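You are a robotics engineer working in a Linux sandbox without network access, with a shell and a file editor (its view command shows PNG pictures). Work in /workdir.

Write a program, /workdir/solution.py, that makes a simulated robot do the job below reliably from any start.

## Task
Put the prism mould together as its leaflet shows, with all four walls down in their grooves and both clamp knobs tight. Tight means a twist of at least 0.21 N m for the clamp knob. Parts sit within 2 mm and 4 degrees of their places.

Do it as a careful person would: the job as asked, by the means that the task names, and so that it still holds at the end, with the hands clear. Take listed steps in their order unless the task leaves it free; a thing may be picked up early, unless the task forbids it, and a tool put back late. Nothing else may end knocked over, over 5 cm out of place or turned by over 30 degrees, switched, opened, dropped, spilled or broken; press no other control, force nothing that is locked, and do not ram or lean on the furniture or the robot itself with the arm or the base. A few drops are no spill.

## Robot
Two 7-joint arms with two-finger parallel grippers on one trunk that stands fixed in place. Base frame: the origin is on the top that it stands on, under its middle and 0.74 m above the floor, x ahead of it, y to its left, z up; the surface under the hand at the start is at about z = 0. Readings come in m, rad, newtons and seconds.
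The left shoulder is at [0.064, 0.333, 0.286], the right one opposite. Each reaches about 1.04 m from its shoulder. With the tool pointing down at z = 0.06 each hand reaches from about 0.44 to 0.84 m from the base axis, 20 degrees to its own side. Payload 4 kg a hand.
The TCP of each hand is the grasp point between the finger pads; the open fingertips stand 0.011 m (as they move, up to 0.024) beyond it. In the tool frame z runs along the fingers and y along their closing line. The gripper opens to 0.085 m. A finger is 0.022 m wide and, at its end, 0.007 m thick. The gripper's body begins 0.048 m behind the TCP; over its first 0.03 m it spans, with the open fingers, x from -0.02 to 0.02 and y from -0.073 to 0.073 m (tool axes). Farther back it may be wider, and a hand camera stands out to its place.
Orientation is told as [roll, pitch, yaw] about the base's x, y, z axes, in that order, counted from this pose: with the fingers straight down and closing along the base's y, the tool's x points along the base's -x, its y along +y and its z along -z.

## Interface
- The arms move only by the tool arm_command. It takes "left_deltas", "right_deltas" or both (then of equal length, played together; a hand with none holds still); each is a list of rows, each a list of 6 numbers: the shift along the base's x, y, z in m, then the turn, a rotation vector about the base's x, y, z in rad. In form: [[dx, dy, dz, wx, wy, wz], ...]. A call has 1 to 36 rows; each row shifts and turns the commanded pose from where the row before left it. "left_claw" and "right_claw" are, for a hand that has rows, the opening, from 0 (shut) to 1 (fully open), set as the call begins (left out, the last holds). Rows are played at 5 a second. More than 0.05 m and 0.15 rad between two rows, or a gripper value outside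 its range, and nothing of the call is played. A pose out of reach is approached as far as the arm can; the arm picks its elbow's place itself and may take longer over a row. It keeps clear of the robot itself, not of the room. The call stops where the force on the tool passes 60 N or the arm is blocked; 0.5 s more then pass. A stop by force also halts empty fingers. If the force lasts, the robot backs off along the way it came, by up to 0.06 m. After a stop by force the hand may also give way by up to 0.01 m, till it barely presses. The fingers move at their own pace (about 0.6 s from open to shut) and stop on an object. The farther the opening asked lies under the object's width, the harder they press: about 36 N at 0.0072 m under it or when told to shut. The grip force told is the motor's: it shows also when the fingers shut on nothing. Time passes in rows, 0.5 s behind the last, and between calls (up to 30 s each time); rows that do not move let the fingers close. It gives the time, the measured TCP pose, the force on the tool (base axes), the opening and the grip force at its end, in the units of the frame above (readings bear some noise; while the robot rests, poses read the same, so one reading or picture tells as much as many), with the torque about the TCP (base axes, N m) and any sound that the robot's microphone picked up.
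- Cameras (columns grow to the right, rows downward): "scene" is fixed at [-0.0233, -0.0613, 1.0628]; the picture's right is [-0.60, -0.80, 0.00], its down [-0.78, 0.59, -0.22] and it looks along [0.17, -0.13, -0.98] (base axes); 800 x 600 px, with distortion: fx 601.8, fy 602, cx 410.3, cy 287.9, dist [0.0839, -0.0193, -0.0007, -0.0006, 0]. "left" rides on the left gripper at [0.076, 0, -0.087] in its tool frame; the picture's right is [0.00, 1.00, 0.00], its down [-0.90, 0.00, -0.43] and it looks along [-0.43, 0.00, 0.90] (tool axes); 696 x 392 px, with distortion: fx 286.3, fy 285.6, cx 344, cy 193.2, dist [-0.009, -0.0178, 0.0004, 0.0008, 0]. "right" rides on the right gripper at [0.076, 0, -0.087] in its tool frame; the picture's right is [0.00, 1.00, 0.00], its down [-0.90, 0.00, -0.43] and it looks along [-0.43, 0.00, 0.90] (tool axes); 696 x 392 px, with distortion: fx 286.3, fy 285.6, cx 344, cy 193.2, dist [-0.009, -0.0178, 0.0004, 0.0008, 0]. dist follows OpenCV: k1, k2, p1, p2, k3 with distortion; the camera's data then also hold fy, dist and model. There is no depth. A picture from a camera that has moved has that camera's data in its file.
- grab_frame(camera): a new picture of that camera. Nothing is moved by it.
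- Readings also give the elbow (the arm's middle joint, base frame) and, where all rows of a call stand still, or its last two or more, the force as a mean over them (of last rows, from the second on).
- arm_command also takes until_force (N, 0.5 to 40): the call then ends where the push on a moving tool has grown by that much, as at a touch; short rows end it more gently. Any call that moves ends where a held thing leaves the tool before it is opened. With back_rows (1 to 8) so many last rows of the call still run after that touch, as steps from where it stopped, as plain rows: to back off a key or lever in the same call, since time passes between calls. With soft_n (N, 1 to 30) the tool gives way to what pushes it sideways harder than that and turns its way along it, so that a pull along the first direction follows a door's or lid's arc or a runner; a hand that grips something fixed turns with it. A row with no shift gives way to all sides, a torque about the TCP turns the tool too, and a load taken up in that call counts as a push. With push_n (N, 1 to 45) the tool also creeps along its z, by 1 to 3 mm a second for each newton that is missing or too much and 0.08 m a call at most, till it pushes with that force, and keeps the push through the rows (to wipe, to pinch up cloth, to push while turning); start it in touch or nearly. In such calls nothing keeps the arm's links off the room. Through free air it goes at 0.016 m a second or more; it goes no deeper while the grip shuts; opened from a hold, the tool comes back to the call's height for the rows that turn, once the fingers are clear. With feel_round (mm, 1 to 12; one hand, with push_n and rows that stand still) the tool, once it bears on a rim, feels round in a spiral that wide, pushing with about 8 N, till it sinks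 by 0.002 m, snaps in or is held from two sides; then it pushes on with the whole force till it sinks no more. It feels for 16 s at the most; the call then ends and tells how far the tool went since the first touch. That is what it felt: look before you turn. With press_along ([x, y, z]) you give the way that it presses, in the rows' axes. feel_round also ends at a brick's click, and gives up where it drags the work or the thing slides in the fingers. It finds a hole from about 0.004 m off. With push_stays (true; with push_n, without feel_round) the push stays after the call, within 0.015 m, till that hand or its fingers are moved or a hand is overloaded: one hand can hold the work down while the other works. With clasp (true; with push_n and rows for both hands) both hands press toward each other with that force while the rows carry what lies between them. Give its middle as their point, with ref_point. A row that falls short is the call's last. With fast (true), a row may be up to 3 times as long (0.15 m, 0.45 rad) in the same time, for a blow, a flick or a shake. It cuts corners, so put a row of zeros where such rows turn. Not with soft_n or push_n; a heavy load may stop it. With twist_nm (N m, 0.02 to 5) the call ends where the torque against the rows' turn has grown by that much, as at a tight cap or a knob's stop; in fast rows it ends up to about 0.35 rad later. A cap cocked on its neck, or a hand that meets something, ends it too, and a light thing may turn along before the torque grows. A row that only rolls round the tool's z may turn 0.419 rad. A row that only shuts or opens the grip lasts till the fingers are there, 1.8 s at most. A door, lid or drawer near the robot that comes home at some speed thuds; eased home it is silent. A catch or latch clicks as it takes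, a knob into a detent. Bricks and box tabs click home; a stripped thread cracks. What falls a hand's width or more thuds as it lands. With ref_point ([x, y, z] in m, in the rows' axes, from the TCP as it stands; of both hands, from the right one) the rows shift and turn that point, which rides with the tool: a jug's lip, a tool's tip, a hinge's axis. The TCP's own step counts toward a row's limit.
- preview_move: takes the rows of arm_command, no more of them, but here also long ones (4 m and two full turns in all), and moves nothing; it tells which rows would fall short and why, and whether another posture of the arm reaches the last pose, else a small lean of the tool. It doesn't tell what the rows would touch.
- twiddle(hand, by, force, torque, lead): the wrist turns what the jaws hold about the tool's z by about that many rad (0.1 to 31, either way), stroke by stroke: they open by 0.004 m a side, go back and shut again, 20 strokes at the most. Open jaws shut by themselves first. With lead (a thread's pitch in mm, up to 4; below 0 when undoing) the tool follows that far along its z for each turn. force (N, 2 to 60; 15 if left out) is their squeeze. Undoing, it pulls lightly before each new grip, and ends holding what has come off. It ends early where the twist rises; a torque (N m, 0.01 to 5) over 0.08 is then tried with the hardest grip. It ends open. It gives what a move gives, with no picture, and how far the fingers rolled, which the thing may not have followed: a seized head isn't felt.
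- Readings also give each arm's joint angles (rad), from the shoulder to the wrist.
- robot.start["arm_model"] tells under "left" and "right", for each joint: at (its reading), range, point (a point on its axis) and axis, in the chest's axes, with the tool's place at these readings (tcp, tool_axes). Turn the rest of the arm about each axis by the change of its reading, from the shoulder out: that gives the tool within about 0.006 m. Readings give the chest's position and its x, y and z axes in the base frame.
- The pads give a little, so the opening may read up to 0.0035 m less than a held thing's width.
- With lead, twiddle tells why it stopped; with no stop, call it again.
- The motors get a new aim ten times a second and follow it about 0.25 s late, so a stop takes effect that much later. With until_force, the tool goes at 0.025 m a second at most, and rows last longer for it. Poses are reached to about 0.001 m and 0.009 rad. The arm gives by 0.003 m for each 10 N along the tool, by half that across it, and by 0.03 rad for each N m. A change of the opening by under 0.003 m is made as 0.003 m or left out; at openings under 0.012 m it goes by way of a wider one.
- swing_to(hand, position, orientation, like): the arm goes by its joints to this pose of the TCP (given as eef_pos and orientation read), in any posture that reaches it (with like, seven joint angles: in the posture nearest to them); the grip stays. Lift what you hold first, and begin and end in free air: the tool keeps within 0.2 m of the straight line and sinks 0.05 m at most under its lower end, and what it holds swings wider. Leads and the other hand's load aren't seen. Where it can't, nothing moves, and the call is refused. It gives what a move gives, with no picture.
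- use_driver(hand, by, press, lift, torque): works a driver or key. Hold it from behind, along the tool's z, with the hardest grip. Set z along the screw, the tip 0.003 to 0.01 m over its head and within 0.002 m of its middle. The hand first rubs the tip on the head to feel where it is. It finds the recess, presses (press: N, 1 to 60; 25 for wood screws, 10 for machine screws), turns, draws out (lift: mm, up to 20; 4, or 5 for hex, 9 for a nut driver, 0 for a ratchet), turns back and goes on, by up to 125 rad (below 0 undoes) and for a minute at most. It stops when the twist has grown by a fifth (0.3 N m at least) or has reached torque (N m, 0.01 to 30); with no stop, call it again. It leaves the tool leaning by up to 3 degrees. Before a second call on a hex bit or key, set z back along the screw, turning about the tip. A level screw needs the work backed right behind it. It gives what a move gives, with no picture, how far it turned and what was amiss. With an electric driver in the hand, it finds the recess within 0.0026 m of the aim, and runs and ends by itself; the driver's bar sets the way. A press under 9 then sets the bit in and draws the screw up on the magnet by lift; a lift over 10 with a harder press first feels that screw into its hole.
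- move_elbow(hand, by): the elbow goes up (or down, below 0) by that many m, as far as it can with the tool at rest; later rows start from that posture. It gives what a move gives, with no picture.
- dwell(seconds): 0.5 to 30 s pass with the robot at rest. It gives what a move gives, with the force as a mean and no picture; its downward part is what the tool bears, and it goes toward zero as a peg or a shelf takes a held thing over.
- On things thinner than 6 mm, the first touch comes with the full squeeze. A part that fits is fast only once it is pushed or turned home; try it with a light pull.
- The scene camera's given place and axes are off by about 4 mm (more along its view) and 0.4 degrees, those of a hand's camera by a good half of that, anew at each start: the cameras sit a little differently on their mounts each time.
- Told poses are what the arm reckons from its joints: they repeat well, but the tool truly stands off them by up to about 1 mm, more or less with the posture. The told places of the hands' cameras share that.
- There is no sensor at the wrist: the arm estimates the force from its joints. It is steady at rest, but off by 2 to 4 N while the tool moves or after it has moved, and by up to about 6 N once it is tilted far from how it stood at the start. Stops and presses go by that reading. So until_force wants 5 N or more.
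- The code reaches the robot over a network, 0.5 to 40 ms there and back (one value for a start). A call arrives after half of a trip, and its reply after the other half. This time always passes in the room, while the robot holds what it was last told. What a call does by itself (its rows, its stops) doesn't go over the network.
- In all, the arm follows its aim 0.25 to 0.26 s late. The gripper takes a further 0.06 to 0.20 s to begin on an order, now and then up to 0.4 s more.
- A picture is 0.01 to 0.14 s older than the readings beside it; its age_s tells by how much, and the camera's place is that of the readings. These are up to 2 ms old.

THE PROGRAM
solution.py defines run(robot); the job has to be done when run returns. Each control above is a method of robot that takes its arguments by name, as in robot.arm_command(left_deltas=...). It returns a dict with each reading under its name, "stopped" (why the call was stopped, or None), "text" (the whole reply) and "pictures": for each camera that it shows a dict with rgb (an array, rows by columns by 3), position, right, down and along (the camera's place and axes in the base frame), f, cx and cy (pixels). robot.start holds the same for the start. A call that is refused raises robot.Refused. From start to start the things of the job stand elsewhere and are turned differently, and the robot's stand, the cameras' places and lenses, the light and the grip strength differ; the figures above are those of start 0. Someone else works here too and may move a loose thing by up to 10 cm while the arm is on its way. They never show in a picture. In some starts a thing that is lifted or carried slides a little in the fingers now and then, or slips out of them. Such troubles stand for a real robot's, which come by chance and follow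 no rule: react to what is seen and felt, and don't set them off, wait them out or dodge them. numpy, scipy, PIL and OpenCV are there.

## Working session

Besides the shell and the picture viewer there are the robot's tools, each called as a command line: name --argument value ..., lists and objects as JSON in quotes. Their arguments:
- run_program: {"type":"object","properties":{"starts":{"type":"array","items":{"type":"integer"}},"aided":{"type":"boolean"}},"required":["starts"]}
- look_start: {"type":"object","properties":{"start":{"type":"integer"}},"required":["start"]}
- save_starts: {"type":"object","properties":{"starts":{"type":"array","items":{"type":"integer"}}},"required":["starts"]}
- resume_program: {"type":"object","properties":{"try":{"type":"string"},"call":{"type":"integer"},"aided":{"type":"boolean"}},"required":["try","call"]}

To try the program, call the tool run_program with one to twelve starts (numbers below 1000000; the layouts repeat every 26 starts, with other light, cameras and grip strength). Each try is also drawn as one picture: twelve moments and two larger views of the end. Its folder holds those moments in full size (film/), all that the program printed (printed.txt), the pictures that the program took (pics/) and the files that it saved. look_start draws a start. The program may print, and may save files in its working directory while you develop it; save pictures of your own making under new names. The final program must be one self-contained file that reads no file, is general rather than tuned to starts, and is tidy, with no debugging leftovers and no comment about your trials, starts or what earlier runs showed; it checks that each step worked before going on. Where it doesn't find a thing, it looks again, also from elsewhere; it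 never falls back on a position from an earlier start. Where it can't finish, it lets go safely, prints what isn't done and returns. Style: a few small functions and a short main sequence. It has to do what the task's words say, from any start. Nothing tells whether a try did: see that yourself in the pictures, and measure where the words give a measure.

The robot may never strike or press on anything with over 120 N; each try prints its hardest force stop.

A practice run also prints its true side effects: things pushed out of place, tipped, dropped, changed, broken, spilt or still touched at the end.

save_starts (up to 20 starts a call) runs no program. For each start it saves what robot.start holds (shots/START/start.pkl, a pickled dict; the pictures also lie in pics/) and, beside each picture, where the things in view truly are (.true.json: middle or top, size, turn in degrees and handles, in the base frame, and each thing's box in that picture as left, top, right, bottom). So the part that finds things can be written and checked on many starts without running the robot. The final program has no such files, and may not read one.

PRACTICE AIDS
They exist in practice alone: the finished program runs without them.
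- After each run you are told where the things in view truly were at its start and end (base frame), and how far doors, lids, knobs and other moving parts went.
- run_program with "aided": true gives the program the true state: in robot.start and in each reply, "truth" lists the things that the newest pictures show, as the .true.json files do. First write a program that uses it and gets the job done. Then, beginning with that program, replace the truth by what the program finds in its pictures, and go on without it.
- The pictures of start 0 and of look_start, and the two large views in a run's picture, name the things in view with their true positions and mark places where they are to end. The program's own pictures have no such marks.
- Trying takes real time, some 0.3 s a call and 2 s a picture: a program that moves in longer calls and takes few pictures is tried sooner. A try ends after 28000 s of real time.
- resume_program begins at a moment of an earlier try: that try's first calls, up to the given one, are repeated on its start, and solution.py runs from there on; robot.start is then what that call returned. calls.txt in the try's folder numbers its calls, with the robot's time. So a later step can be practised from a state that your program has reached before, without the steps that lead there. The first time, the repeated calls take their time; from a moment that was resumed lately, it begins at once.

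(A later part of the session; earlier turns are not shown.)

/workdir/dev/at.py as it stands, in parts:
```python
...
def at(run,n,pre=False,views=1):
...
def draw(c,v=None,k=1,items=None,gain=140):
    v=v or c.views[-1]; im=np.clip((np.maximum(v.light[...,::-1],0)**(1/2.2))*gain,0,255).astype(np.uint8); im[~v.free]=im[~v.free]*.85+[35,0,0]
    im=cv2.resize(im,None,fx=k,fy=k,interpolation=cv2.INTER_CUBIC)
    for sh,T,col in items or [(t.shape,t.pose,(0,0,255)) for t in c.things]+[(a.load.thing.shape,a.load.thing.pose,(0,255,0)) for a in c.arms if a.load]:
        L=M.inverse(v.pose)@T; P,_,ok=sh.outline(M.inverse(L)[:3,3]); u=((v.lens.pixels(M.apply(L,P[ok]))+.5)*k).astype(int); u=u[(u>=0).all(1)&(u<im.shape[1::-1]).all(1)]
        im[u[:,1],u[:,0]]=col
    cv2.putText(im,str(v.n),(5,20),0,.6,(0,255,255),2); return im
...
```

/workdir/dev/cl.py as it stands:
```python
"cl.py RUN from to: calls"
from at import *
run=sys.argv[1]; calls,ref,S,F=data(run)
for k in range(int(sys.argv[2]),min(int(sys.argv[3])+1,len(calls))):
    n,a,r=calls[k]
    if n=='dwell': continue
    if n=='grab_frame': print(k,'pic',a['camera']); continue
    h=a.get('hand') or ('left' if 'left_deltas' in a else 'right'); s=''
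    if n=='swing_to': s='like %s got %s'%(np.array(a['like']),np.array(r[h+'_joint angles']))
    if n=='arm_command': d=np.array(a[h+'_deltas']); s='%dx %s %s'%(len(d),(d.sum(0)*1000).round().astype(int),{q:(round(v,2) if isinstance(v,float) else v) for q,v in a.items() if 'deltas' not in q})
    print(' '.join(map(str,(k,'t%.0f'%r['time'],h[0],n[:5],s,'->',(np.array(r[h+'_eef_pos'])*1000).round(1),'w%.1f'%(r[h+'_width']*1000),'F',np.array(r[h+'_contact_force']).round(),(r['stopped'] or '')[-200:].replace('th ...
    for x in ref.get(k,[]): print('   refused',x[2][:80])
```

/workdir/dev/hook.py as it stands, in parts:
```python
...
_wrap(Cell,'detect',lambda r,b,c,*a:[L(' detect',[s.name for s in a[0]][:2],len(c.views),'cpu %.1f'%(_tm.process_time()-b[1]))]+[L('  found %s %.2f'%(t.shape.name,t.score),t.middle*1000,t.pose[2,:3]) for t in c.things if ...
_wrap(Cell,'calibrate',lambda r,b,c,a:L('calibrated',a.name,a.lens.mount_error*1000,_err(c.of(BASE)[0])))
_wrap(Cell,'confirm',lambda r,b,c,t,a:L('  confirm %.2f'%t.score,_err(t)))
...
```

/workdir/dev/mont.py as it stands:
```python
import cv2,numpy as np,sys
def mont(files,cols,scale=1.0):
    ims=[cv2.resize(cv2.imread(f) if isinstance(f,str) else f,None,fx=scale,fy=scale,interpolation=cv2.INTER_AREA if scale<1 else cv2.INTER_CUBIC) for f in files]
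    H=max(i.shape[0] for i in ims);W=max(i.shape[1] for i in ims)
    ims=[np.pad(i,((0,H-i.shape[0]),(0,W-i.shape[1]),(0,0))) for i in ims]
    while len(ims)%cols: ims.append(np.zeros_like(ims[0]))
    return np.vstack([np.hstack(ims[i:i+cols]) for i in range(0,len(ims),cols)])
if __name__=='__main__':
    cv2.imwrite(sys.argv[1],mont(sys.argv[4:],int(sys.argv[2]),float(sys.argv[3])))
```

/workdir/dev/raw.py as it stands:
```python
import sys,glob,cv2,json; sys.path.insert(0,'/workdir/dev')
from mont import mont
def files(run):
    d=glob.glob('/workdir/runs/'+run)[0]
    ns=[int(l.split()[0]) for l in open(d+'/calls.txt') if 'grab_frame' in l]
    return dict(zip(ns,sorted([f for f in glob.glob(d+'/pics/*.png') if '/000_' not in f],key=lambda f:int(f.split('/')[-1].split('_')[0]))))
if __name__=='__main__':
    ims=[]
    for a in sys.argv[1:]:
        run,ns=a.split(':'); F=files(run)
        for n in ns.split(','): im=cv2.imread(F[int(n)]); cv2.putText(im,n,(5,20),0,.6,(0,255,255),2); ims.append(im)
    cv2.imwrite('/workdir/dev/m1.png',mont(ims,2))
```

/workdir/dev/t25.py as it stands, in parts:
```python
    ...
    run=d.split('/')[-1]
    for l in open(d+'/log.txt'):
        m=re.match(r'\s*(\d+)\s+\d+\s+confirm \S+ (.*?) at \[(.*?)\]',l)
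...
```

View /workdir/runs/022_start126/film.png

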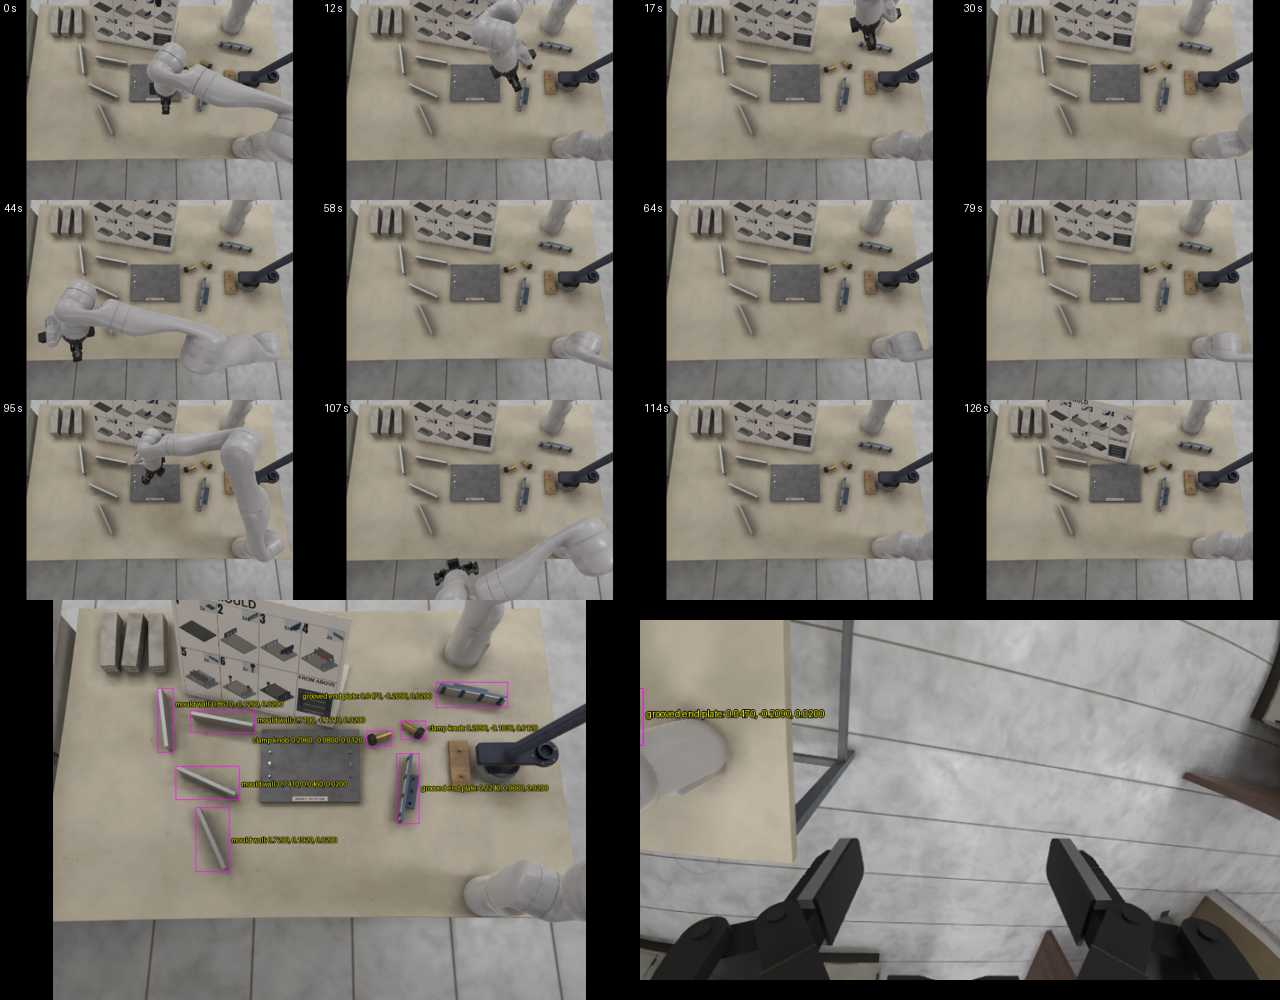

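```bash
cd /workdir/dev && export OMP_NUM_THREADS=1 && cat > sv.py <<'E'
"sv.py RUN n: all views at call n, half size"
from at import *
c=at(sys.argv[1],int(sys.argv[2]),views=16)
ims=[cv2.resize(cv2.erode(draw(c,v),np.ones((2,2))),None,fx=.55,fy=.55,interpolation=cv2.INTER_AREA) for v in c.views]
m=np.dstack([np.clip(c.seen*100,0,255),np.clip(c.bare*200,0,255),c.table*120]).astype(np.uint8)[::-1,::-1]
cv2.imwrite('m1.png',mont(ims+[cv2.resize(m,ims[0].shape[1::-1],interpolation=0)],4))
E
python3 sv.py 022_start126 41
```

```text
(no output)
```

View /workdir/dev/m1.png

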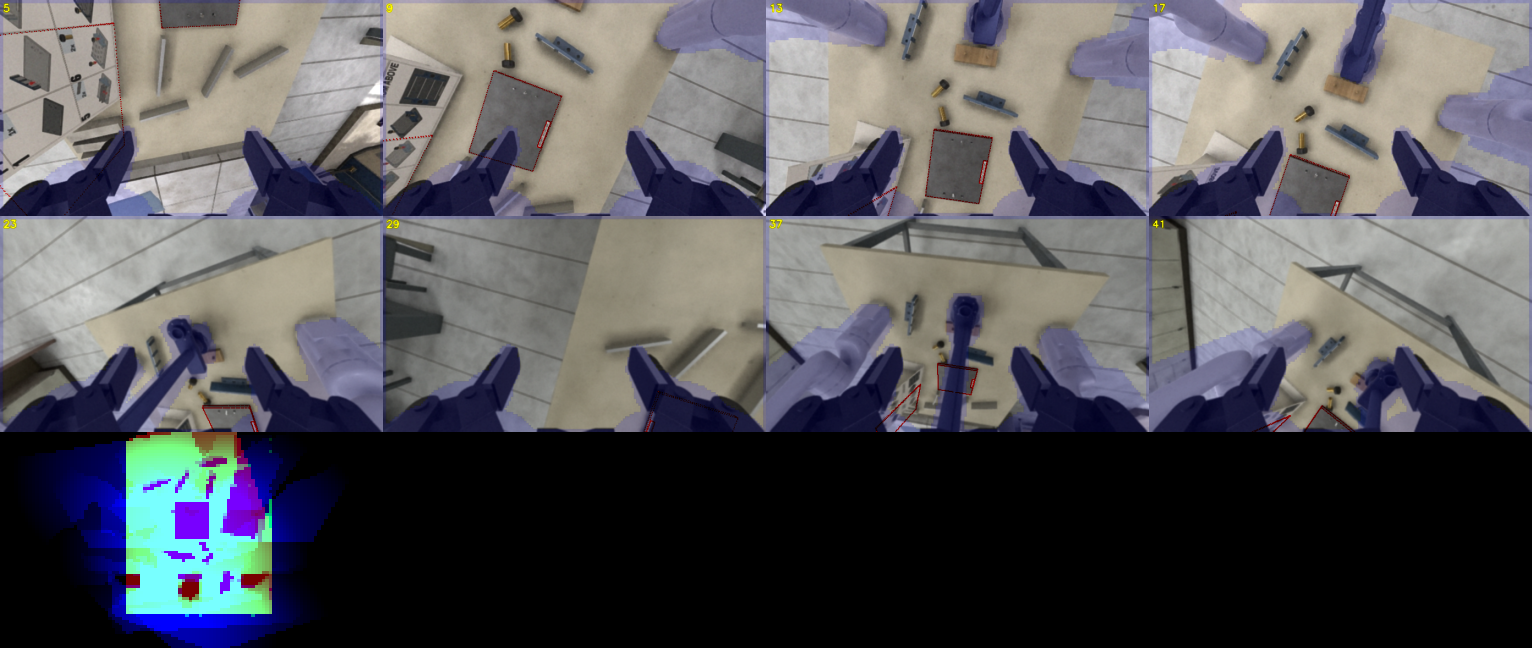

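```bash
cd /workdir/dev && export OMP_NUM_THREADS=1 && ./lg 022_start107 70 175 zzz | cut -c1-170; python3 cl.py 022_start107 148 160
```

```text
 75 162 confirm 0.74 end plate at [252.5 -19.6 20. ] yaw -48.5 tilt 0.0 | err [-0.5 0.4 0. ] yaw 41.0 tilt 0
 79 168 confirm 0.81 end plate at [252.5 -19.5 20. ] yaw -48.5 tilt 0.0 | err [-0.5 0.5 0. ] yaw 41.0 tilt 0
 82 174 width 0.0109 29.6
 85 176 inspect [-0.18 0.25 -0.15 -0.32 -1.05 -2.48] 0.0109 end plate at [252.4 -19.6 107.1] yaw -48.5 tilt 0.1 | err [0.4 0.4 0.1] yaw 41.0 tilt 0
 88 180 inspect [-0.04 0.03 -0.03 -1.11 -1.29 -0.2 ] 0.0109 end plate at [414.3 265.1 129.6] yaw -45.0 tilt 0.3 | err [-0.7 0.1 0.6] yaw 45.0 tilt 0
 90 183 arm_command ["left joints allow a turn about the tool's z of: [3.84, -4.887]", 'stopped in row 3 (left hand): the held thing left the tool; the commanded pose is 
 90 183 !! Trying again: the left arm was stopped: stopped in row 3 (left hand): the held thing left the tool; the commanded pose is now the measured one.
 91 184 detect ['end plate'] 0 cpu 0.0
 95 188 detect ['end plate'] 1 cpu 1.4
 95 188 found end plate 0.63 [384.18 235.88 29.03] [0. 1. 0.]
 95 188 take left end plate [384.18 235.88 29.03] grasp 183 tilt 12 [0.3 0.61 0. 2.05 0.15 0.68 0.35]
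100 194 confirm 0.75 end plate at [384.2 235.8 28.8] yaw -44.2 tilt 90.0 | err [-0.8 -0.2 -1.2] yaw 45.0 tilt 90
104 200 confirm 0.80 end plate at [384.3 235.8 29.1] yaw -44.2 tilt 89.8 | err [-0.7 -0.2 -0.9] yaw 45.0 tilt 90
107 207 width 0.0059 29.8
110 209 inspect [0.18 0.31 1.53 0.38 -80.82 0.54] 0.0059 end plate at [383.9 236.2 125.8] yaw -44.5 tilt 89.6 | err [-0.1 0.2 -0.2] yaw -48.0 tilt 90
113 215 swing_to ['stopped (left hand): the held thing left the tool; the commanded pose is now the measured one']
113 215 !! Trying again: the left arm did not get there: stopped (left hand): the held thing left the tool; the commanded pose is now the measured one.
114 216 detect ['end plate'] 0 cpu 0.0
118 221 detect ['end plate'] 1 cpu 1.0
118 221 found end plate 0.69 [394. 155.63 29.67] [-0. 1. 0.]
118 221 take left end plate [394. 155.63 29.67] grasp 193 tilt 0 [0.42 0.6 0. 2.02 -0. 0.53 -0.15]
124 230 confirm 0.79 end plate at [394. 156.2 30.3] yaw -15.5 tilt 89.9 | err [0. 0.2 0.3] yaw -1.0 tilt 90
128 236 confirm 0.81 end plate at [394. 156.2 30.1] yaw -15.5 tilt 89.8 | err [-0. 0.2 0.1] yaw -1.0 tilt 90
131 243 width 0.0059 29.3
134 244 inspect [-0.05 0.11 0.08 0.74 -0.59 1.41] 0.0059 end plate at [393.9 156.7 128.2] yaw -15.7 tilt 89.9 | err [-0.1 0.7 1.2] yaw -115.0 tilt 90
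141 262 inspect [-0.1 -0.14 0.06 0.04 -0.39 0.09] 0.0059 end plate at [260.6 82.7 194.4] yaw -54.8 tilt 7.4 | err [0.6 0.7 0.4] yaw 35.0 tilt 8
151 277 inspect [-0.26 -0.33 0.08 0.02 0.03 -4.77] 0.0109 end plate at [259.8 83.1 192.6] yaw -55.1 tilt 7.4 | err [0.8 0.1 0.6] yaw 35.0 tilt 7
154 283 inspect [0.02 -0.05 0.15 -0.05 0.61 -0.62] 0.0109 end plate at [413.3 265.2 130.5] yaw -44.9 tilt 0.4 | err [0.3 0.2 -0.5] yaw 45.0 tilt 0
158 288 inspect [-0.01 -0.08 0.09 0.3 0.23 1.45] 0.0109 end plate at [413.6 265.2 55.1] yaw -45.0 tilt 0.4 | err [0.6 0.2 0.1] yaw 45.0 tilt 0
158 288 base 0.60 base at [343.7 194.5 5.1] yaw -134.9 tilt 0.0 | err [0.7 0.5 -8.9] yaw -135.0 tilt 0
160 293 !! Trying again: the right arm was stopped: it fell short.
163 298 inspect [-0.09 0.06 0.15 -0.83 -1.68 -1.55] 0.0109 end plate at [413.8 265. 119.5] yaw -44.9 tilt 0.5 | err [-0.2 -0. -0.5] yaw 45.0 tilt 1
166 300 inspect [-0.05 0.01 0.12 -0.28 -1.39 0. ] 0.0109 end plate at [413.9 264.4 130.2] yaw -44.9 tilt 0.3 | err [0.9 0.4 0.2] yaw 45.0 tilt 1
170 306 inspect [0.02 -0.03 0.04 -0.03 -1.93 0.42] 0.0109 end plate at [413.2 264.9 55.6] yaw -44.9 tilt 0.4 | err [0.2 -0.1 -0.4] yaw 45.0 tilt 1
170 306 base 0.53 base at [343.8 194.4 5.1] yaw -134.9 tilt 0.0 | err [0.8 0.4 -8.9] yaw -135.0 tilt 0
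172 310 !! Trying again: the right arm was stopped: it fell short.
175 316 inspect [-0.09 0.03 0.12 -0.4 -0.73 -0.03] 0.0109 end plate at [413.3 264.5 119.6] yaw -44.9 tilt 0.4 | err [0.3 0.5 -0.4] yaw 45.0 tilt 1
148 t274 l swing like [-0.63 0.56 -0.02 1.53 -0.35 1.64 1.18] got [-0.63 0.56 -0.02 1.52 -0.35 1.64 1.18] -> [396.2 437.5 247.6] w26.0 F [3. -2. 1.] 
149 t276 l swing like [-1.3 0.05 0. 1.55 0. 1.4 1.18] got [-1.26 0.05 0.05 1.55 -0. 1.41 1.18] -> [162.1 694.9 391.1] w26.0 F [1. -0. -1.] 
151 pic right
152 t282 r swing like [0.97 1.02 0.01 0.7 -0.21 1.39 -1.72] got [0.96 1.02 -0.03 0.71 -0.19 1.38 -1.72] -> [391.8 266.9 156.2] w10.9 F [0. 2. -0.] 
154 pic right
155 t284 r arm_c 1x [0 0 0 0 0 -1] {'until_force': 10} -> [391.8 266.9 155.7] w10.9 F [0. 2. -0.] 
156 t287 r arm_c 4x [0 0 -75 0 0 0] {'until_force': 10} -> [391.8 267. 80. ] w10.9 F [0. 1. -1.] 
158 pic right
159 t289 r arm_c 1x [0 0 -3 0 0 1] {} -> [392. 266.2 77.4] w10.9 F [0. 1. -1.] 
160 t293 r arm_c 16x [0 0 -30 0 0 0] {'until_force': 14} -> [391.9 267.3 54.9] w10.9 F [-2. -2. 5.] 
```

```bash
cd /workdir/dev && export OMP_NUM_THREADS=1 && ./lg 022_start105 234 300 zzz | cut -c1-150;./lg 022_start105 385 410 zzz | cut -c1-170 | uniq -f2 | head -12
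```

```text
234 435 arm_command ["right hand out of reach, approached as far as the arm can: row 5 (row 5: the arm would meet the robot's body; short by 0.005 m a
237 437 confirm 0.79 wall at [176.3 380.5 20. ] yaw 100.8 tilt 0.0 | err [-0.7 -0.5 0. ] yaw 101.0 tilt 0
240 441 !! Trying again: the right arm was stopped: it fell short.
245 449 inspect [-0.7 -0.9 -2.3 0.1 -12.79 -5.28] 0.01 wall at [237.1 345.3 116.3] yaw 101.1 tilt 1.0 | err [0.1 -0.7 2.3] yaw 101.0 tilt 1
248 457 inspect [0.04 -0.08 0.03 -0.51 -0.41 1.21] 0.01 wall at [219.8 177. 152.9] yaw -135.3 tilt 0.1 | err [0.8 0. 1.9] yaw -135.0 tilt 1
252 462 inspect [-0.01 -0.08 -0.01 -0.43 -0.09 1.94] 0.01 wall at [218.9 177.1 77.8] yaw -135.3 tilt 0.1 | err [-0.1 0.1 1.8] yaw -135.0 tilt 1
252 462 base 0.55 base at [272.5 123.6 5.1] yaw -135.0 tilt 0.0 | err [0.5 -0.4 -8.9] yaw -135.0 tilt 0
254 467 touch [-0. 0.74 30.01 -2.57 -4.98 2.42] [-1.5 0.6 -2.8]
254 467 !! Trying again: the wall did not go in.
258 475 inspect [2.39 0.11 -1.69 0.17 37.23 0.77] 0.01 wall at [220.8 178.5 173.9] yaw -135.0 tilt 2.1 | err [1.8 1.5 2.9] yaw -135.0 tilt 14
261 477 inspect [1.99 0.11 -0.61 0.67 178.01 1.33] 0.01 wall at [218.8 175.9 152.3] yaw -135.1 tilt 10.3 | err [0.8 -0.1 2.3] yaw -135.0 tilt 12
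263 480 arm_command ['right hand out of reach, approached as far as the arm can: row 1 (row 1: joint 6 at its end (1 is at the shoulder); short by 0.0
263 480 !! Trying again: the right arm was stopped: it fell short.
266 482 inspect [-0.64 -0.01 -1.01 0.13 7.16 -0.27] 0.01 wall at [219.2 176. 154.3] yaw -135.4 tilt 2.6 | err [0.2 0. 3.3] yaw -135.0 tilt 4
269 485 inspect [-0.03 0.03 -0.01 0.43 -0.08 -1.06] 0.01 wall at [204.5 151.8 152.9] yaw -135.0 tilt 0.1 | err [0.5 0.8 2.9] yaw -135.0 tilt 2
274 492 inspect [-0.01 -0.02 0.03 0.18 -0.19 -0.69] 0.01 wall at [219.3 177.4 78.4] yaw -134.9 tilt 0.1 | err [0.3 0.4 3.4] yaw -135.0 tilt 2
274 492 base 0.52 base at [272.5 123.5 5.1] yaw -135.0 tilt 0.0 | err [0.5 -0.5 -8.9] yaw -135.0 tilt 0
276 498 touch [0.18 0.68 10.92 -7.73 5.23 1.23] [-1.8 -1.6 -3.3]
276 498 inserted [0.18 0.68 2.92 -7.73 5.23 1.23] [-1.8 -1.6 -3.3]
276 498 let go [219.48 176.62 10. ] [0.18 0.68 2.92 -7.73 5.23 1.23]
281 505 confirm 0.76 wall at [226.6 183.4 31.3] yaw -135.6 tilt 4.6 | err [7.6 6.4 1.3] yaw -135.0 tilt 0
281 505 !! Trying again: the wall does not sit in its place.
281 505 take right wall [226.61 183.35 31.29] grasp 0 tilt 8 [1.32 0.77 -0. 1.63 0.18 0.65 2.47]
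286 518 confirm 0.73 wall at [216.3 174. 35.4] yaw 44.7 tilt 2.4 | err [-2.7 -3. 5.4] yaw -135.0 tilt 0
286 518 !! Trying again: the wall lies otherwise than was thought.
286 518 take right wall [216.31 174.02 35.38] grasp 1 tilt 11 [1.35 0.72 -0. 1.72 0.25 0.57 2.37]
291 523 confirm 0.81 wall at [218.1 174.8 32.8] yaw -135.3 tilt 3.4 | err [-0.9 -2.2 2.8] yaw -135.0 tilt 0
295 529 confirm 0.85 wall at [218.3 175.6 30.9] yaw -135.3 tilt 1.7 | err [-0.7 -1.4 0.9] yaw -135.0 tilt 0
298 536 width 0.01 24.6
391 877 confirm 0.76 clamp knob at [34.3 103.5 12.8] yaw 17.3 tilt 81.0 | err [0.3 0.5 0.8] yaw 177.0 tilt 81
396 885 confirm 0.80 clamp knob at [34.3 103.7 12.8] yaw 17.3 tilt 81.0 | err [0.3 0.7 0.8] yaw 177.0 tilt 81
399 892 width 0.0295 20.3
402 895 inspect [-0.6 0.66 0. -0. 0.16 0.63] 0.0295 clamp knob at [34.1 103.4 100.1] yaw 107.1 tilt 81.0 | err [0.1 0.4 1.1] yaw 178.0 tilt 81
402 895 !! Trying again: there is no place for the clamp knob.
405 898 inspect [-0.07 0.02 0.03 -0.01 0.13 -0.65] 0.0295 clamp knob at [34.2 103.3 100.1] yaw 107.1 tilt 81.0 | err [0.2 0.3 1.1] yaw 178.0 tilt 81
405 898 !! Trying again: there is no place for the clamp knob.
408 902 inspect [-0.02 -0. 0.03 -0.01 0.12 -0.43] 0.0295 clamp knob at [34.2 103.3 100. ] yaw 107.1 tilt 81.0 | err [0.2 0.3 1. ] yaw 178.0 tilt 81
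408 902 !! Trying again: there is no place for the clamp knob.
```

```bash
cd /workdir/dev && ./lg 022_start108 195 275 inspect | cut -c1-150; echo; ./lg 022_start128 205 262 zzz | cut -c1-150
```

```text
195 352 width 0.0099 24.1
205 366 base 0.48 base at [305.5 -169.8 5.1] yaw -90.3 tilt 0.0 | err [0.5 0.2 -8.9] yaw -90.0 tilt 0
207 370 touch [0.25 0.61 33.55 -5.72 0.7 1.08] [0.6 -0.2 -3.5]
207 370 !! Trying again: the wall did not go in.
218 386 base 0.52 base at [305.5 -169.7 5.1] yaw -90.3 tilt 0.0 | err [0.5 0.3 -8.9] yaw -90.0 tilt 0
220 391 touch [0.72 0.58 25.28 -1.94 -2.11 -3.98] [-1.7 1.4 -2.8]
220 391 !! Trying again: the wall did not go in.
231 406 base 0.58 base at [305.5 -169.6 5.1] yaw -90.3 tilt 0.0 | err [0.5 0.4 -8.9] yaw -90.0 tilt 0
233 412 touch [0.18 0.09 19.61 -1.76 -0.08 2. ] [-1.3 0.5 -5.6]
233 412 !! Trying again: the wall did not go in.
244 427 base 0.47 base at [305.4 -169.6 5.1] yaw -90.3 tilt 0.0 | err [0.4 0.4 -8.9] yaw -90.0 tilt 0
246 433 touch [0.75 -0.49 23.56 -5.32 -0.35 -1.96] [-0.9 2.2 -4.6]
246 433 !! Trying again: the wall did not go in.
257 448 base 0.53 base at [305.3 -169.6 5.1] yaw -90.3 tilt 0.0 | err [0.3 0.4 -8.9] yaw -90.0 tilt 0
259 454 touch [0.68 0.13 14.36 -4.77 3.73 -1.6 ] [-0.3 0.3 -4.5]
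259 454 !! Trying again: the wall did not go in.
270 469 base 0.46 base at [305.3 -169.5 5.1] yaw -90.3 tilt 0.0 | err [0.3 0.5 -8.9] yaw -90.0 tilt 0
272 475 touch [0.31 -0.89 21.83 -4.25 4.16 -3.27] [-0.8 -1.8 -5.2]
272 475 !! Trying again: the wall did not go in.

207 368 width 0.01 30.1
210 371 inspect [-0.09 0.35 0.04 0.47 0.11 1.63] 0.01 wall at [216.4 -1.6 107.3] yaw 135.3 tilt 0.2 | err [-1.6 1.4 0.3] yaw 135.0 tilt 0
213 380 inspect [0.12 0.04 0.06 -0.07 -0.22 -1.07] 0.01 wall at [279.8 -269.6 153.2] yaw -90.3 tilt 0.1 | err [0.8 -2.6 0.2] yaw -90.0 tilt 0
217 385 inspect [1.01 -0.05 4.88 -0.13 6.25 0.04] 0.01 wall at [279.8 -269.7 72.5] yaw -90.3 tilt 0.3 | err [0.8 -2.7 -2.5] yaw -90.0 tilt 0
217 385 base 0.52 base at [254.4 -269.7 5.1] yaw -90.1 tilt 0.0 | err [-0.6 0.3 -8.9] yaw -90.0 tilt 0
219 390 touch [-0.07 1.05 26.95 15.14 -0.83 -2.57] [-0.1 0.1 -2.5]
219 390 !! Trying again: the wall did not go in.
223 397 inspect [3.46 0.18 -2.82 0.48 205.57 -0.76] 0.01 wall at [279.5 -269.8 172.7] yaw -90.2 tilt 11.9 | err [0.5 -2.8 -1.3] yaw -90.0 tilt 13
226 400 inspect [-0.01 -0.08 -0.01 0.03 0.41 1.38] 0.01 wall at [279.3 -269.9 152.7] yaw -90.4 tilt 0.2 | err [0.3 -2.9 -0.3] yaw -90.0 tilt 1
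230 406 inspect [0.02 -0.06 -0.01 -0.23 0.42 0.77] 0.01 wall at [279.3 -270. 78.4] yaw -89.9 tilt 0.3 | err [0.3 -3. -0.6] yaw -90.0 tilt 1
230 406 base 0.48 base at [254.4 -269.7 5.1] yaw -90.1 tilt 0.0 | err [-0.6 0.3 -8.9] yaw -90.0 tilt 0
232 411 touch [0.36 0.39 26.93 0.55 0.89 1.86] [-1.6 2.5 0. ]
232 411 !! Trying again: the wall did not go in.
236 418 inspect [2.71 -0.27 -3.57 0.29 224.37 1.34] 0.01 wall at [279.2 -269.9 171.6] yaw -90.0 tilt 12.9 | err [0.2 -2.9 0.6] yaw -90.0 tilt 15
239 422 inspect [0.01 -0.04 0.01 -0.5 -0.14 1.36] 0.01 wall at [279.4 -269.6 152.6] yaw -90.1 tilt 0.2 | err [0.4 -2.6 1.6] yaw -90.0 tilt 2
243 428 inspect [-0.03 0. 0.02 -0.15 -0.13 0.56] 0.01 wall at [279.3 -269.7 77.9] yaw -90.1 tilt 0.2 | err [0.3 -3.7 0.9] yaw -90.0 tilt 2
243 428 base 0.44 base at [254.5 -269.8 5.1] yaw -90.1 tilt 0.0 | err [-0.5 0.2 -8.9] yaw -90.0 tilt 0
245 432 touch [-1.03 2.27 30.17 4.66 -3.39 -3.71] [0.7 -1.2 -3.1]
245 432 !! Trying again: the wall did not go in.
249 440 inspect [2.84 0.1 -3.34 0.79 214.62 0.18] 0.01 wall at [279.6 -270.9 175.7] yaw -90.1 tilt 12.3 | err [0.6 -2.9 1.7] yaw -90.0 tilt 14
252 445 inspect [-0.02 -0. -0. -0.05 0.05 0.16] 0.01 wall at [279.2 -269.4 153. ] yaw -89.8 tilt 0.2 | err [0.2 -2.4 2. ] yaw -90.0 tilt 1
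256 451 inspect [-0.07 0.01 0.02 0.04 -0.01 -0.05] 0.01 wall at [279.7 -269.9 78. ] yaw -89.8 tilt 0.2 | err [0.7 -2.9 2. ] yaw -90.0 tilt 1
256 451 base 0.52 base at [255.9 -274.1 5.1] yaw -90.1 tilt 0.0 | err [0.9 -4.1 -8.9] yaw -90.0 tilt 0
258 458 touch [-0.01 0.15 10.3 -12.68 -2.33 0.47] [0.9 2.1 -0.9]
258 458 inserted [-0.01 1.25 2.3 -12.68 -2.33 0.47] [0.9 2.1 -0.9]
258 458 let go [280.9 -274.15 10. ] [-0.01 1.25 2.3 -12.68 -2.33 0.47]
262 464 confirm 0.75 wall at [281.8 -274.7 28.6] yaw -89.9 tilt 0.9 | err [0.8 -4.7 -1.4] yaw -90.0 tilt 0
262 464 take left wall [33.92 -148.75 20. ] grasp 40 tilt 0 [1.16 0.92 -0.79 1.7 0.81 0.88 -0.7 ]
```

```bash
cd /workdir/dev && export OMP_NUM_THREADS=1 && ./lg 022_start108 180 325 base | grep -v '!!' | cut -c1-150 | awk 'NR<14 || NR>28'; python3 at.py 022_start108:205,231 022_start128:217,204 022_start105:252,281
```

```text
181 324 confirm 0.75 wall at [332.2 -170.6 28.5] yaw -90.6 tilt 4.0 | err [2.2 -0.6 -1.5] yaw 90.0 tilt 0
181 324 take left wall [447.54 170.75 20. ] grasp 1 tilt 12 [0.23 0.69 0. 1.89 -0.33 0.65 -0.97]
188 339 confirm 0.76 wall at [446.4 170.6 20. ] yaw 58.8 tilt 0.0 | err [-0.6 0.6 -0. ] yaw 59.0 tilt 0
192 346 confirm 0.78 wall at [446.4 170.7 20. ] yaw 58.7 tilt 0.0 | err [-0.6 0.7 -0. ] yaw 59.0 tilt 0
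195 352 width 0.0099 24.1
198 354 inspect [-0.42 0.41 -0.02 0.06 0.3 -1.4 ] 0.0099 wall at [446.4 171. 106.9] yaw 58.3 tilt 0.2 | err [-0.6 1. -0.1] yaw 59.0 tilt 0
201 361 inspect [0.01 0.23 0.03 0.18 -0.58 -1.71] 0.0099 wall at [281.3 -169.2 153. ] yaw 89.8 tilt 0.2 | err [0.3 0.8 -0. ] yaw 90.0 tilt 0
205 366 inspect [-0.01 0.06 0.04 -0.19 -0.44 0.13] 0.0099 wall at [280.9 -169.5 77.8] yaw 89.8 tilt 0.2 | err [0.9 0.5 -0.2] yaw 90.0 tilt 0
207 370 touch [0.25 0.61 33.55 -5.72 0.7 1.08] [0.6 -0.2 -3.5]
211 378 inspect [-3.1 -0.1 0.37 2.41 -167.03 -2.8 ] 0.0099 wall at [280.8 -169. 176.5] yaw 89.9 tilt 9.3 | err [-0.2 -0. -0.5] yaw 90.0 tilt 9
214 381 inspect [5.74 -0.08 0.9 1.48 40.41 0.74] 0.0099 wall at [281.1 -164.3 151.9] yaw 89.5 tilt 2.2 | err [0.1 4.7 -1.1] yaw 89.0 tilt 0
218 386 inspect [1.26 0.02 1.15 0.02 12.43 -0.15] 0.0099 wall at [280.8 -168.9 76.9] yaw 89.5 tilt 1.0 | err [-0.2 6.1 -3.1] yaw 89.0 tilt 2
220 391 touch [0.72 0.58 25.28 -1.94 -2.11 -3.98] [-1.7 1.4 -2.8]
272 475 touch [0.31 -0.89 21.83 -4.25 4.16 -3.27] [-0.8 -1.8 -5.2]
276 483 inspect [0.22 -0.03 0.01 0.02 -0.04 0.58] 0.0099 wall at [281.7 -168.9 164.5] yaw 89.6 tilt 0.4 | err [-0.3 4.1 -6.5] yaw 90.0 tilt 15
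279 490 inspect [-1.47 -0.28 1.46 2.06 15.82 -2.03] 0.0099 wall at [359.2 218.7 105.6] yaw 55.3 tilt 1.0 | err [1.2 1.7 -7.4] yaw 55.0 tilt 14
282 498 let go [360.13 219.83 -4.74] [0. 0. 0. 0. -0. 0.]
283 499 take left wall [123.95 -116.82 20. ] grasp 0 tilt 12 [1.35 0.64 0. 2.05 -0.37 0.29 -2.28]
289 516 confirm 0.81 wall at [123.9 -117.1 20. ] yaw -106.8 tilt 0.0 | err [-0.1 0.9 -0. ] yaw -107.0 tilt 0
293 522 confirm 0.78 wall at [123.9 -117.3 20. ] yaw -106.9 tilt 0.0 | err [-0.1 0.7 -0. ] yaw -107.0 tilt 0
296 528 width 0.0099 24.5
299 530 inspect [0.52 0.48 -0.08 0.66 0.97 3.63] 0.0099 wall at [124.1 -117.1 106.9] yaw -107.0 tilt 0.2 | err [0.1 -0.1 -0.1] yaw -107.0 tilt 0
302 533 inspect [0.07 0.23 -0.04 0.63 1.01 -1.78] 0.0099 wall at [280.7 -169.3 152.9] yaw -90.2 tilt 0.5 | err [0.7 -0.3 -0.1] yaw -90.0 tilt 0
306 539 inspect [0.25 0.02 0.05 0.02 -1.1 0.34] 0.0099 wall at [280.4 -169.1 78. ] yaw -90.3 tilt 0.4 | err [0.4 -0.1 -0. ] yaw -90.0 tilt 0
308 546 touch [0.03 -0.35 7.99 1.89 4.73 -0.09] [-0.5 1.8 -2.2]
308 546 inserted [0.03 -0.35 -0.01 1.89 4.73 -0.09] [-0.5 1.8 -2.2]
308 546 let go [280.32 -169.43 10. ] [0.03 -0.35 -0.01 1.89 4.73 -0.09]
312 552 confirm 0.78 wall at [279.6 -169.6 28.9] yaw -90.2 tilt 1.1 | err [-0.4 0.4 -1.1] yaw -90.0 tilt 0
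312 552 take left wall [360.12 219.73 15.26] grasp 161 tilt 25 [-0.01 0.69 0. 2.09 -0.56 0.7 -0.46]
317 567 confirm 0.78 wall at [360.8 220.7 20. ] yaw 55.2 tilt 0.0 | err [0.8 0.7 -0. ] yaw 55.0 tilt 0
321 573 confirm 0.86 wall at [360.3 220. 20. ] yaw 55.2 tilt 0.0 | err [0.3 0. 0. ] yaw 55.0 tilt 0
324 578 arm_command ["left joints allow a turn about the tool's z of: [5.585, -3.316]", 'stopped in row 4 (left hand): the held thing left the tool; t
325 579 detect ['wall'] 0 cpu 0.0
```

View /workdir/dev/m1.png

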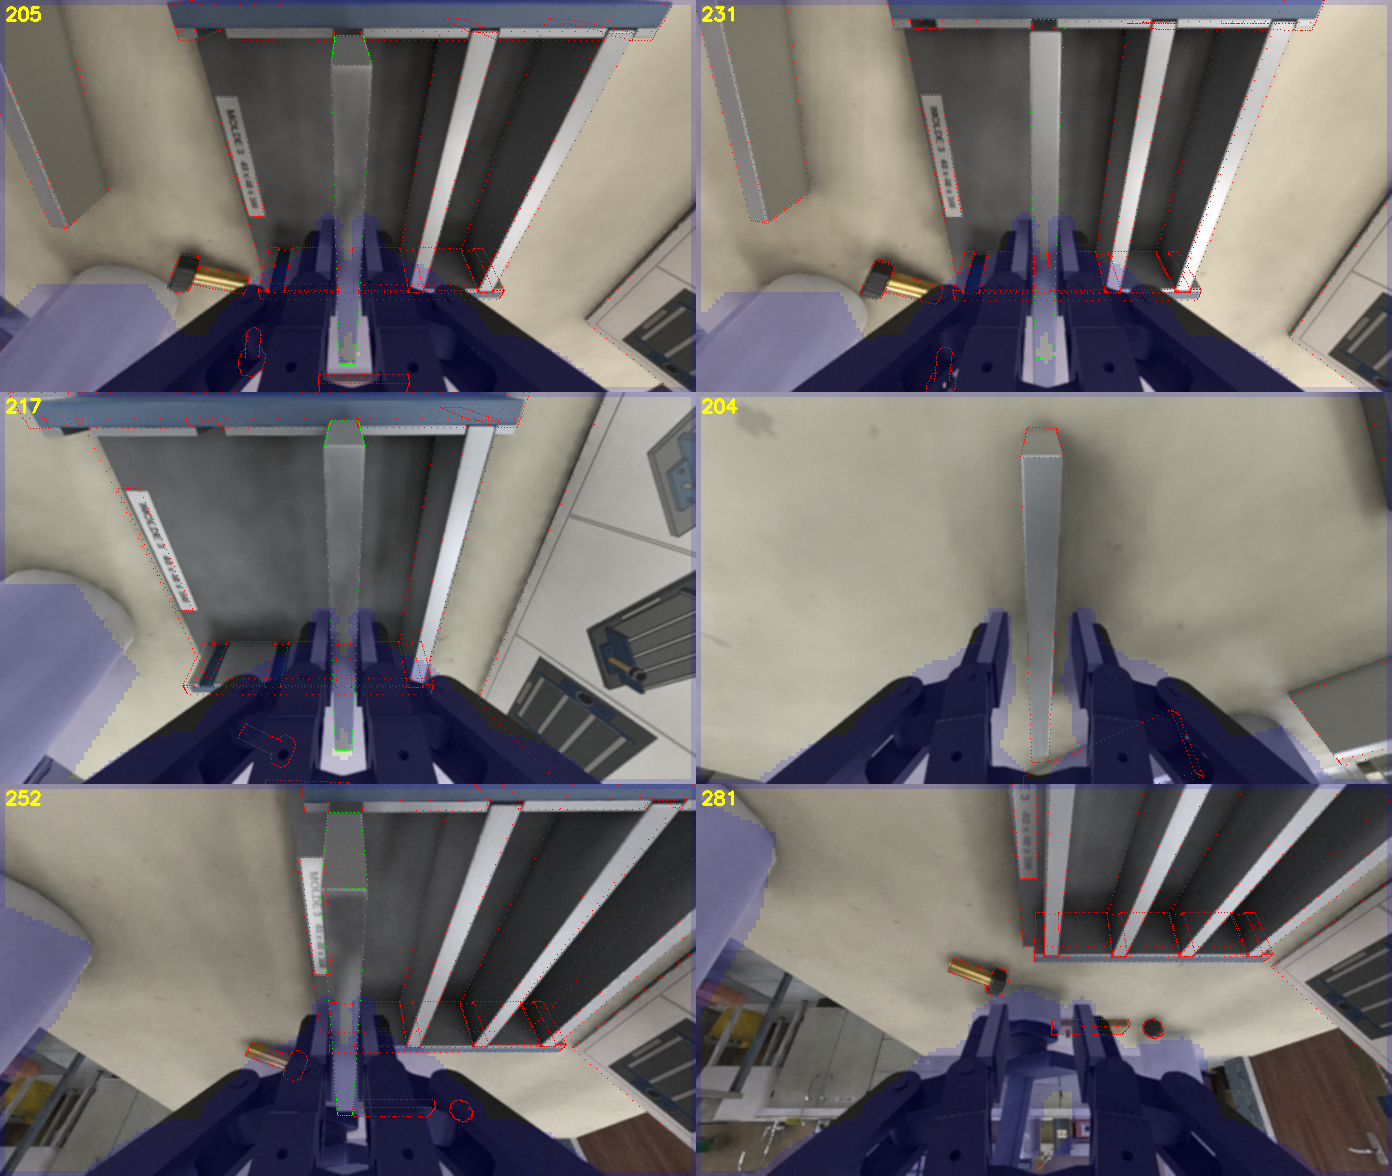

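```bash
cd /workdir/dev && grep calibrated ../runs/02[02]_*/log.txt | sed 's/.*start//;s/\/log.txt//;s/calibrated//;s/base at \[[^]]*\]//;s/tilt 0[.0]*//g;s/  */ /g'
```

```text
2: 48 80 left [-1.06 0.93 2.73 -3.23 0.35 0.65] yaw -89.9 | err [ 0.8 0.1 -8.8] yaw -90.0 
2: 62 110 right [ 0.85 2.49 2.54 -1.71 -2.18 -1.35] yaw -90.2 | err [ 0.8 0.5 -8.8] yaw -90.0 
20: 52 114 left [ 1.04 0.9 -0.49 -1.04 -0.67 -1.1 ] yaw -90.1 | err [ 0.3 -1.1 -8.9] yaw -90.0 
20: 65 138 right [ 2.4 0.09 -3.86 -0.17 -0.15 -0.77] yaw -90.0 | err [ 0.2 -0. -8.9] yaw -90.0 
23: 60 130 left [ 0.66 0.77 -2.45 3.56 -2.6 -1.53] yaw -90.0 | err [-0.4 1.1 -8.9] yaw -90.0 
23: 73 155 right [-0.78 0.08 0.43 -0.83 -2.93 -1.12] yaw -90.1 | err [ 0.1 0.6 -8.9] yaw -90.0 
55: 45 83 left [ 0.57 -0.9 0.35 -1.15 -2.07 -1.15] yaw -135.3 | err [ 0.3 0.3 -8.9] yaw -135.0 
55: 56 103 right [ 0.25 -0.63 -0.73 0.47 2.57 1.08] yaw -135.1 | err [ 0. 0.3 -8.9] yaw -135.0 
58: 50 109 left [ 3.25 -0.79 -3.95 0.43 0.55 -0.69] yaw -89.8 | err [ 0.1 0. -8.9] yaw -90.0 
58: 64 140 right [-0.24 -0.02 -2.3 -4.02 -2.93 -1.59] yaw -90.2 | err [-0.5 0.1 -8.9] yaw -90.0 
9: 51 93 left [-0.86 2.04 -4.05 -1.33 2.47 2.32] yaw -90.0 | err [-0.1 0.2 -8.9] yaw -90.0 
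9: 65 123 right [ 2.35 0.44 -2.59 -1.38 2.39 0.46] yaw -90.0 | err [ 0. 0.3 -8.9] yaw -90.0 
104: 54 105 left [ 1.78 -1.24 -3.02 -5.36 1.85 0.67] yaw -90.0 | err [ 0.7 -0.6 -8.9] yaw -90.0 
104: 67 132 right [-1.33 -0.19 -4.77 2.18 0.87 0.81] yaw -90.0 | err [ 0.7 0.3 -8.9] yaw -90.0 
105: 59 113 left [ 1.67 0.57 -0.53 1.37 2.94 0.58] yaw -134.8 | err [ 1. -0.4 -8.9] yaw -135.0 
105: 73 146 right [ 0.84 -0.16 -1.26 -1.33 -1.7 -0.97] yaw -135.2 | err [ 0.2 -0.6 -8.9] yaw -135.0 
107: 52 88 left [ 0.63 2.23 -3.65 -0.55 -0.49 -0.36] yaw -134.8 | err [-0.6 0.9 -8.9] yaw -135.0 
107: 66 120 right [ 3.09 0.49 -5.81 -3.22 1.32 0.03] yaw -134.9 | err [ 0.7 0.5 -8.9] yaw -135.0 
108: 48 88 left [-0.91 0.43 -4.43 -4.98 -2.2 -0.93] yaw -89.9 | err [ 0.4 0.8 -8.9] yaw -90.0 
108: 61 116 right [-0.84 -0.54 1.33 -0.59 -1.88 -0.5 ] yaw -90.3 | err [ 0.6 0.1 -8.9] yaw -90.0 
110: 56 99 left [-0.52 -2. 3.68 -0.13 2.52 1.25] yaw -89.9 | err [-0. 0.2 -8.9] yaw -90.0 
110: 69 126 right [ 2.03 -2.73 -1.42 -0.8 1.41 0.03] yaw -90.1 | err [ 0.1 0.2 -8.9] yaw -90.0 
111: 67 139 left [ 0.34 1.48 -0.56 -2.13 -5.11 -3.14] yaw -89.6 | err [-0. 0.1 -8.8] yaw -90.0 
111: 80 168 right [ 0.11 -2.44 -1.41 -5.38 4.29 1.99] yaw -89.9 | err [-0. -0. -8.8] yaw -90.0 
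116: 55 100 left [ 0.79 -1.24 -3.6 1.35 0.09 -0.47] yaw -89.8 | err [ 0.3 0.9 -8.8] yaw -90.0 
116: 68 130 right [ 0.96 -2.65 0.53 -0.63 1.99 0.5 ] yaw -90.1 | err [ 0. 0.1 -8.8] yaw -90.0 
117: 52 104 left [ 0.89 0.05 0.65 -4.46 -0.46 -0.32] yaw -45.1 | err [-0.1 -0.5 -8.8] yaw -45.0 
117: 68 142 right [ 4.23 0.76 -6.48 -2.44 0.2 -0.6 ] yaw -45.2 | err [-0.4 -1.2 -8.8] yaw -45.0 
120: 54 101 left [ 1.73 0.32 -0.83 -1.39 2.39 0.39] yaw -135.1 | err [-0.2 -0.2 -8.8] yaw -135.0 
120: 68 131 right [ 0.82 -3.35 -1.29 0.96 0.9 0.22] yaw -135.1 | err [ 0.2 0.5 -8.8] yaw -135.0 
122: 57 101 left [-0.52 0.52 -3.54 -1.67 -3.04 -1.07] yaw -90.2 | err [ 0.2 -0.1 -8.8] yaw -90.0 
122: 70 130 right [ 2.01 -0.44 4.85 -2.49 2.12 0.39] yaw -90.2 | err [ 0.3 -0.4 -8.8] yaw -90.0 
126: 56 102 left [-0.53 -0.27 -2.31 -4.9 -1.17 -0.06] yaw 179.9 | err [ 0.2 -0.4 -8.8] yaw 180.0 
128: 91 161 left [ 0.76 0.85 -1.34 0.38 -2.66 -1.44] yaw -90.1 | err [-1.4 1.8 -8.9] yaw -90.0 
128:104 189 right [ 2.08 -4.03 0.89 2.7 1.68 0.02] yaw -90.1 | err [-0.4 0.4 -8.9] yaw -90.0 
```

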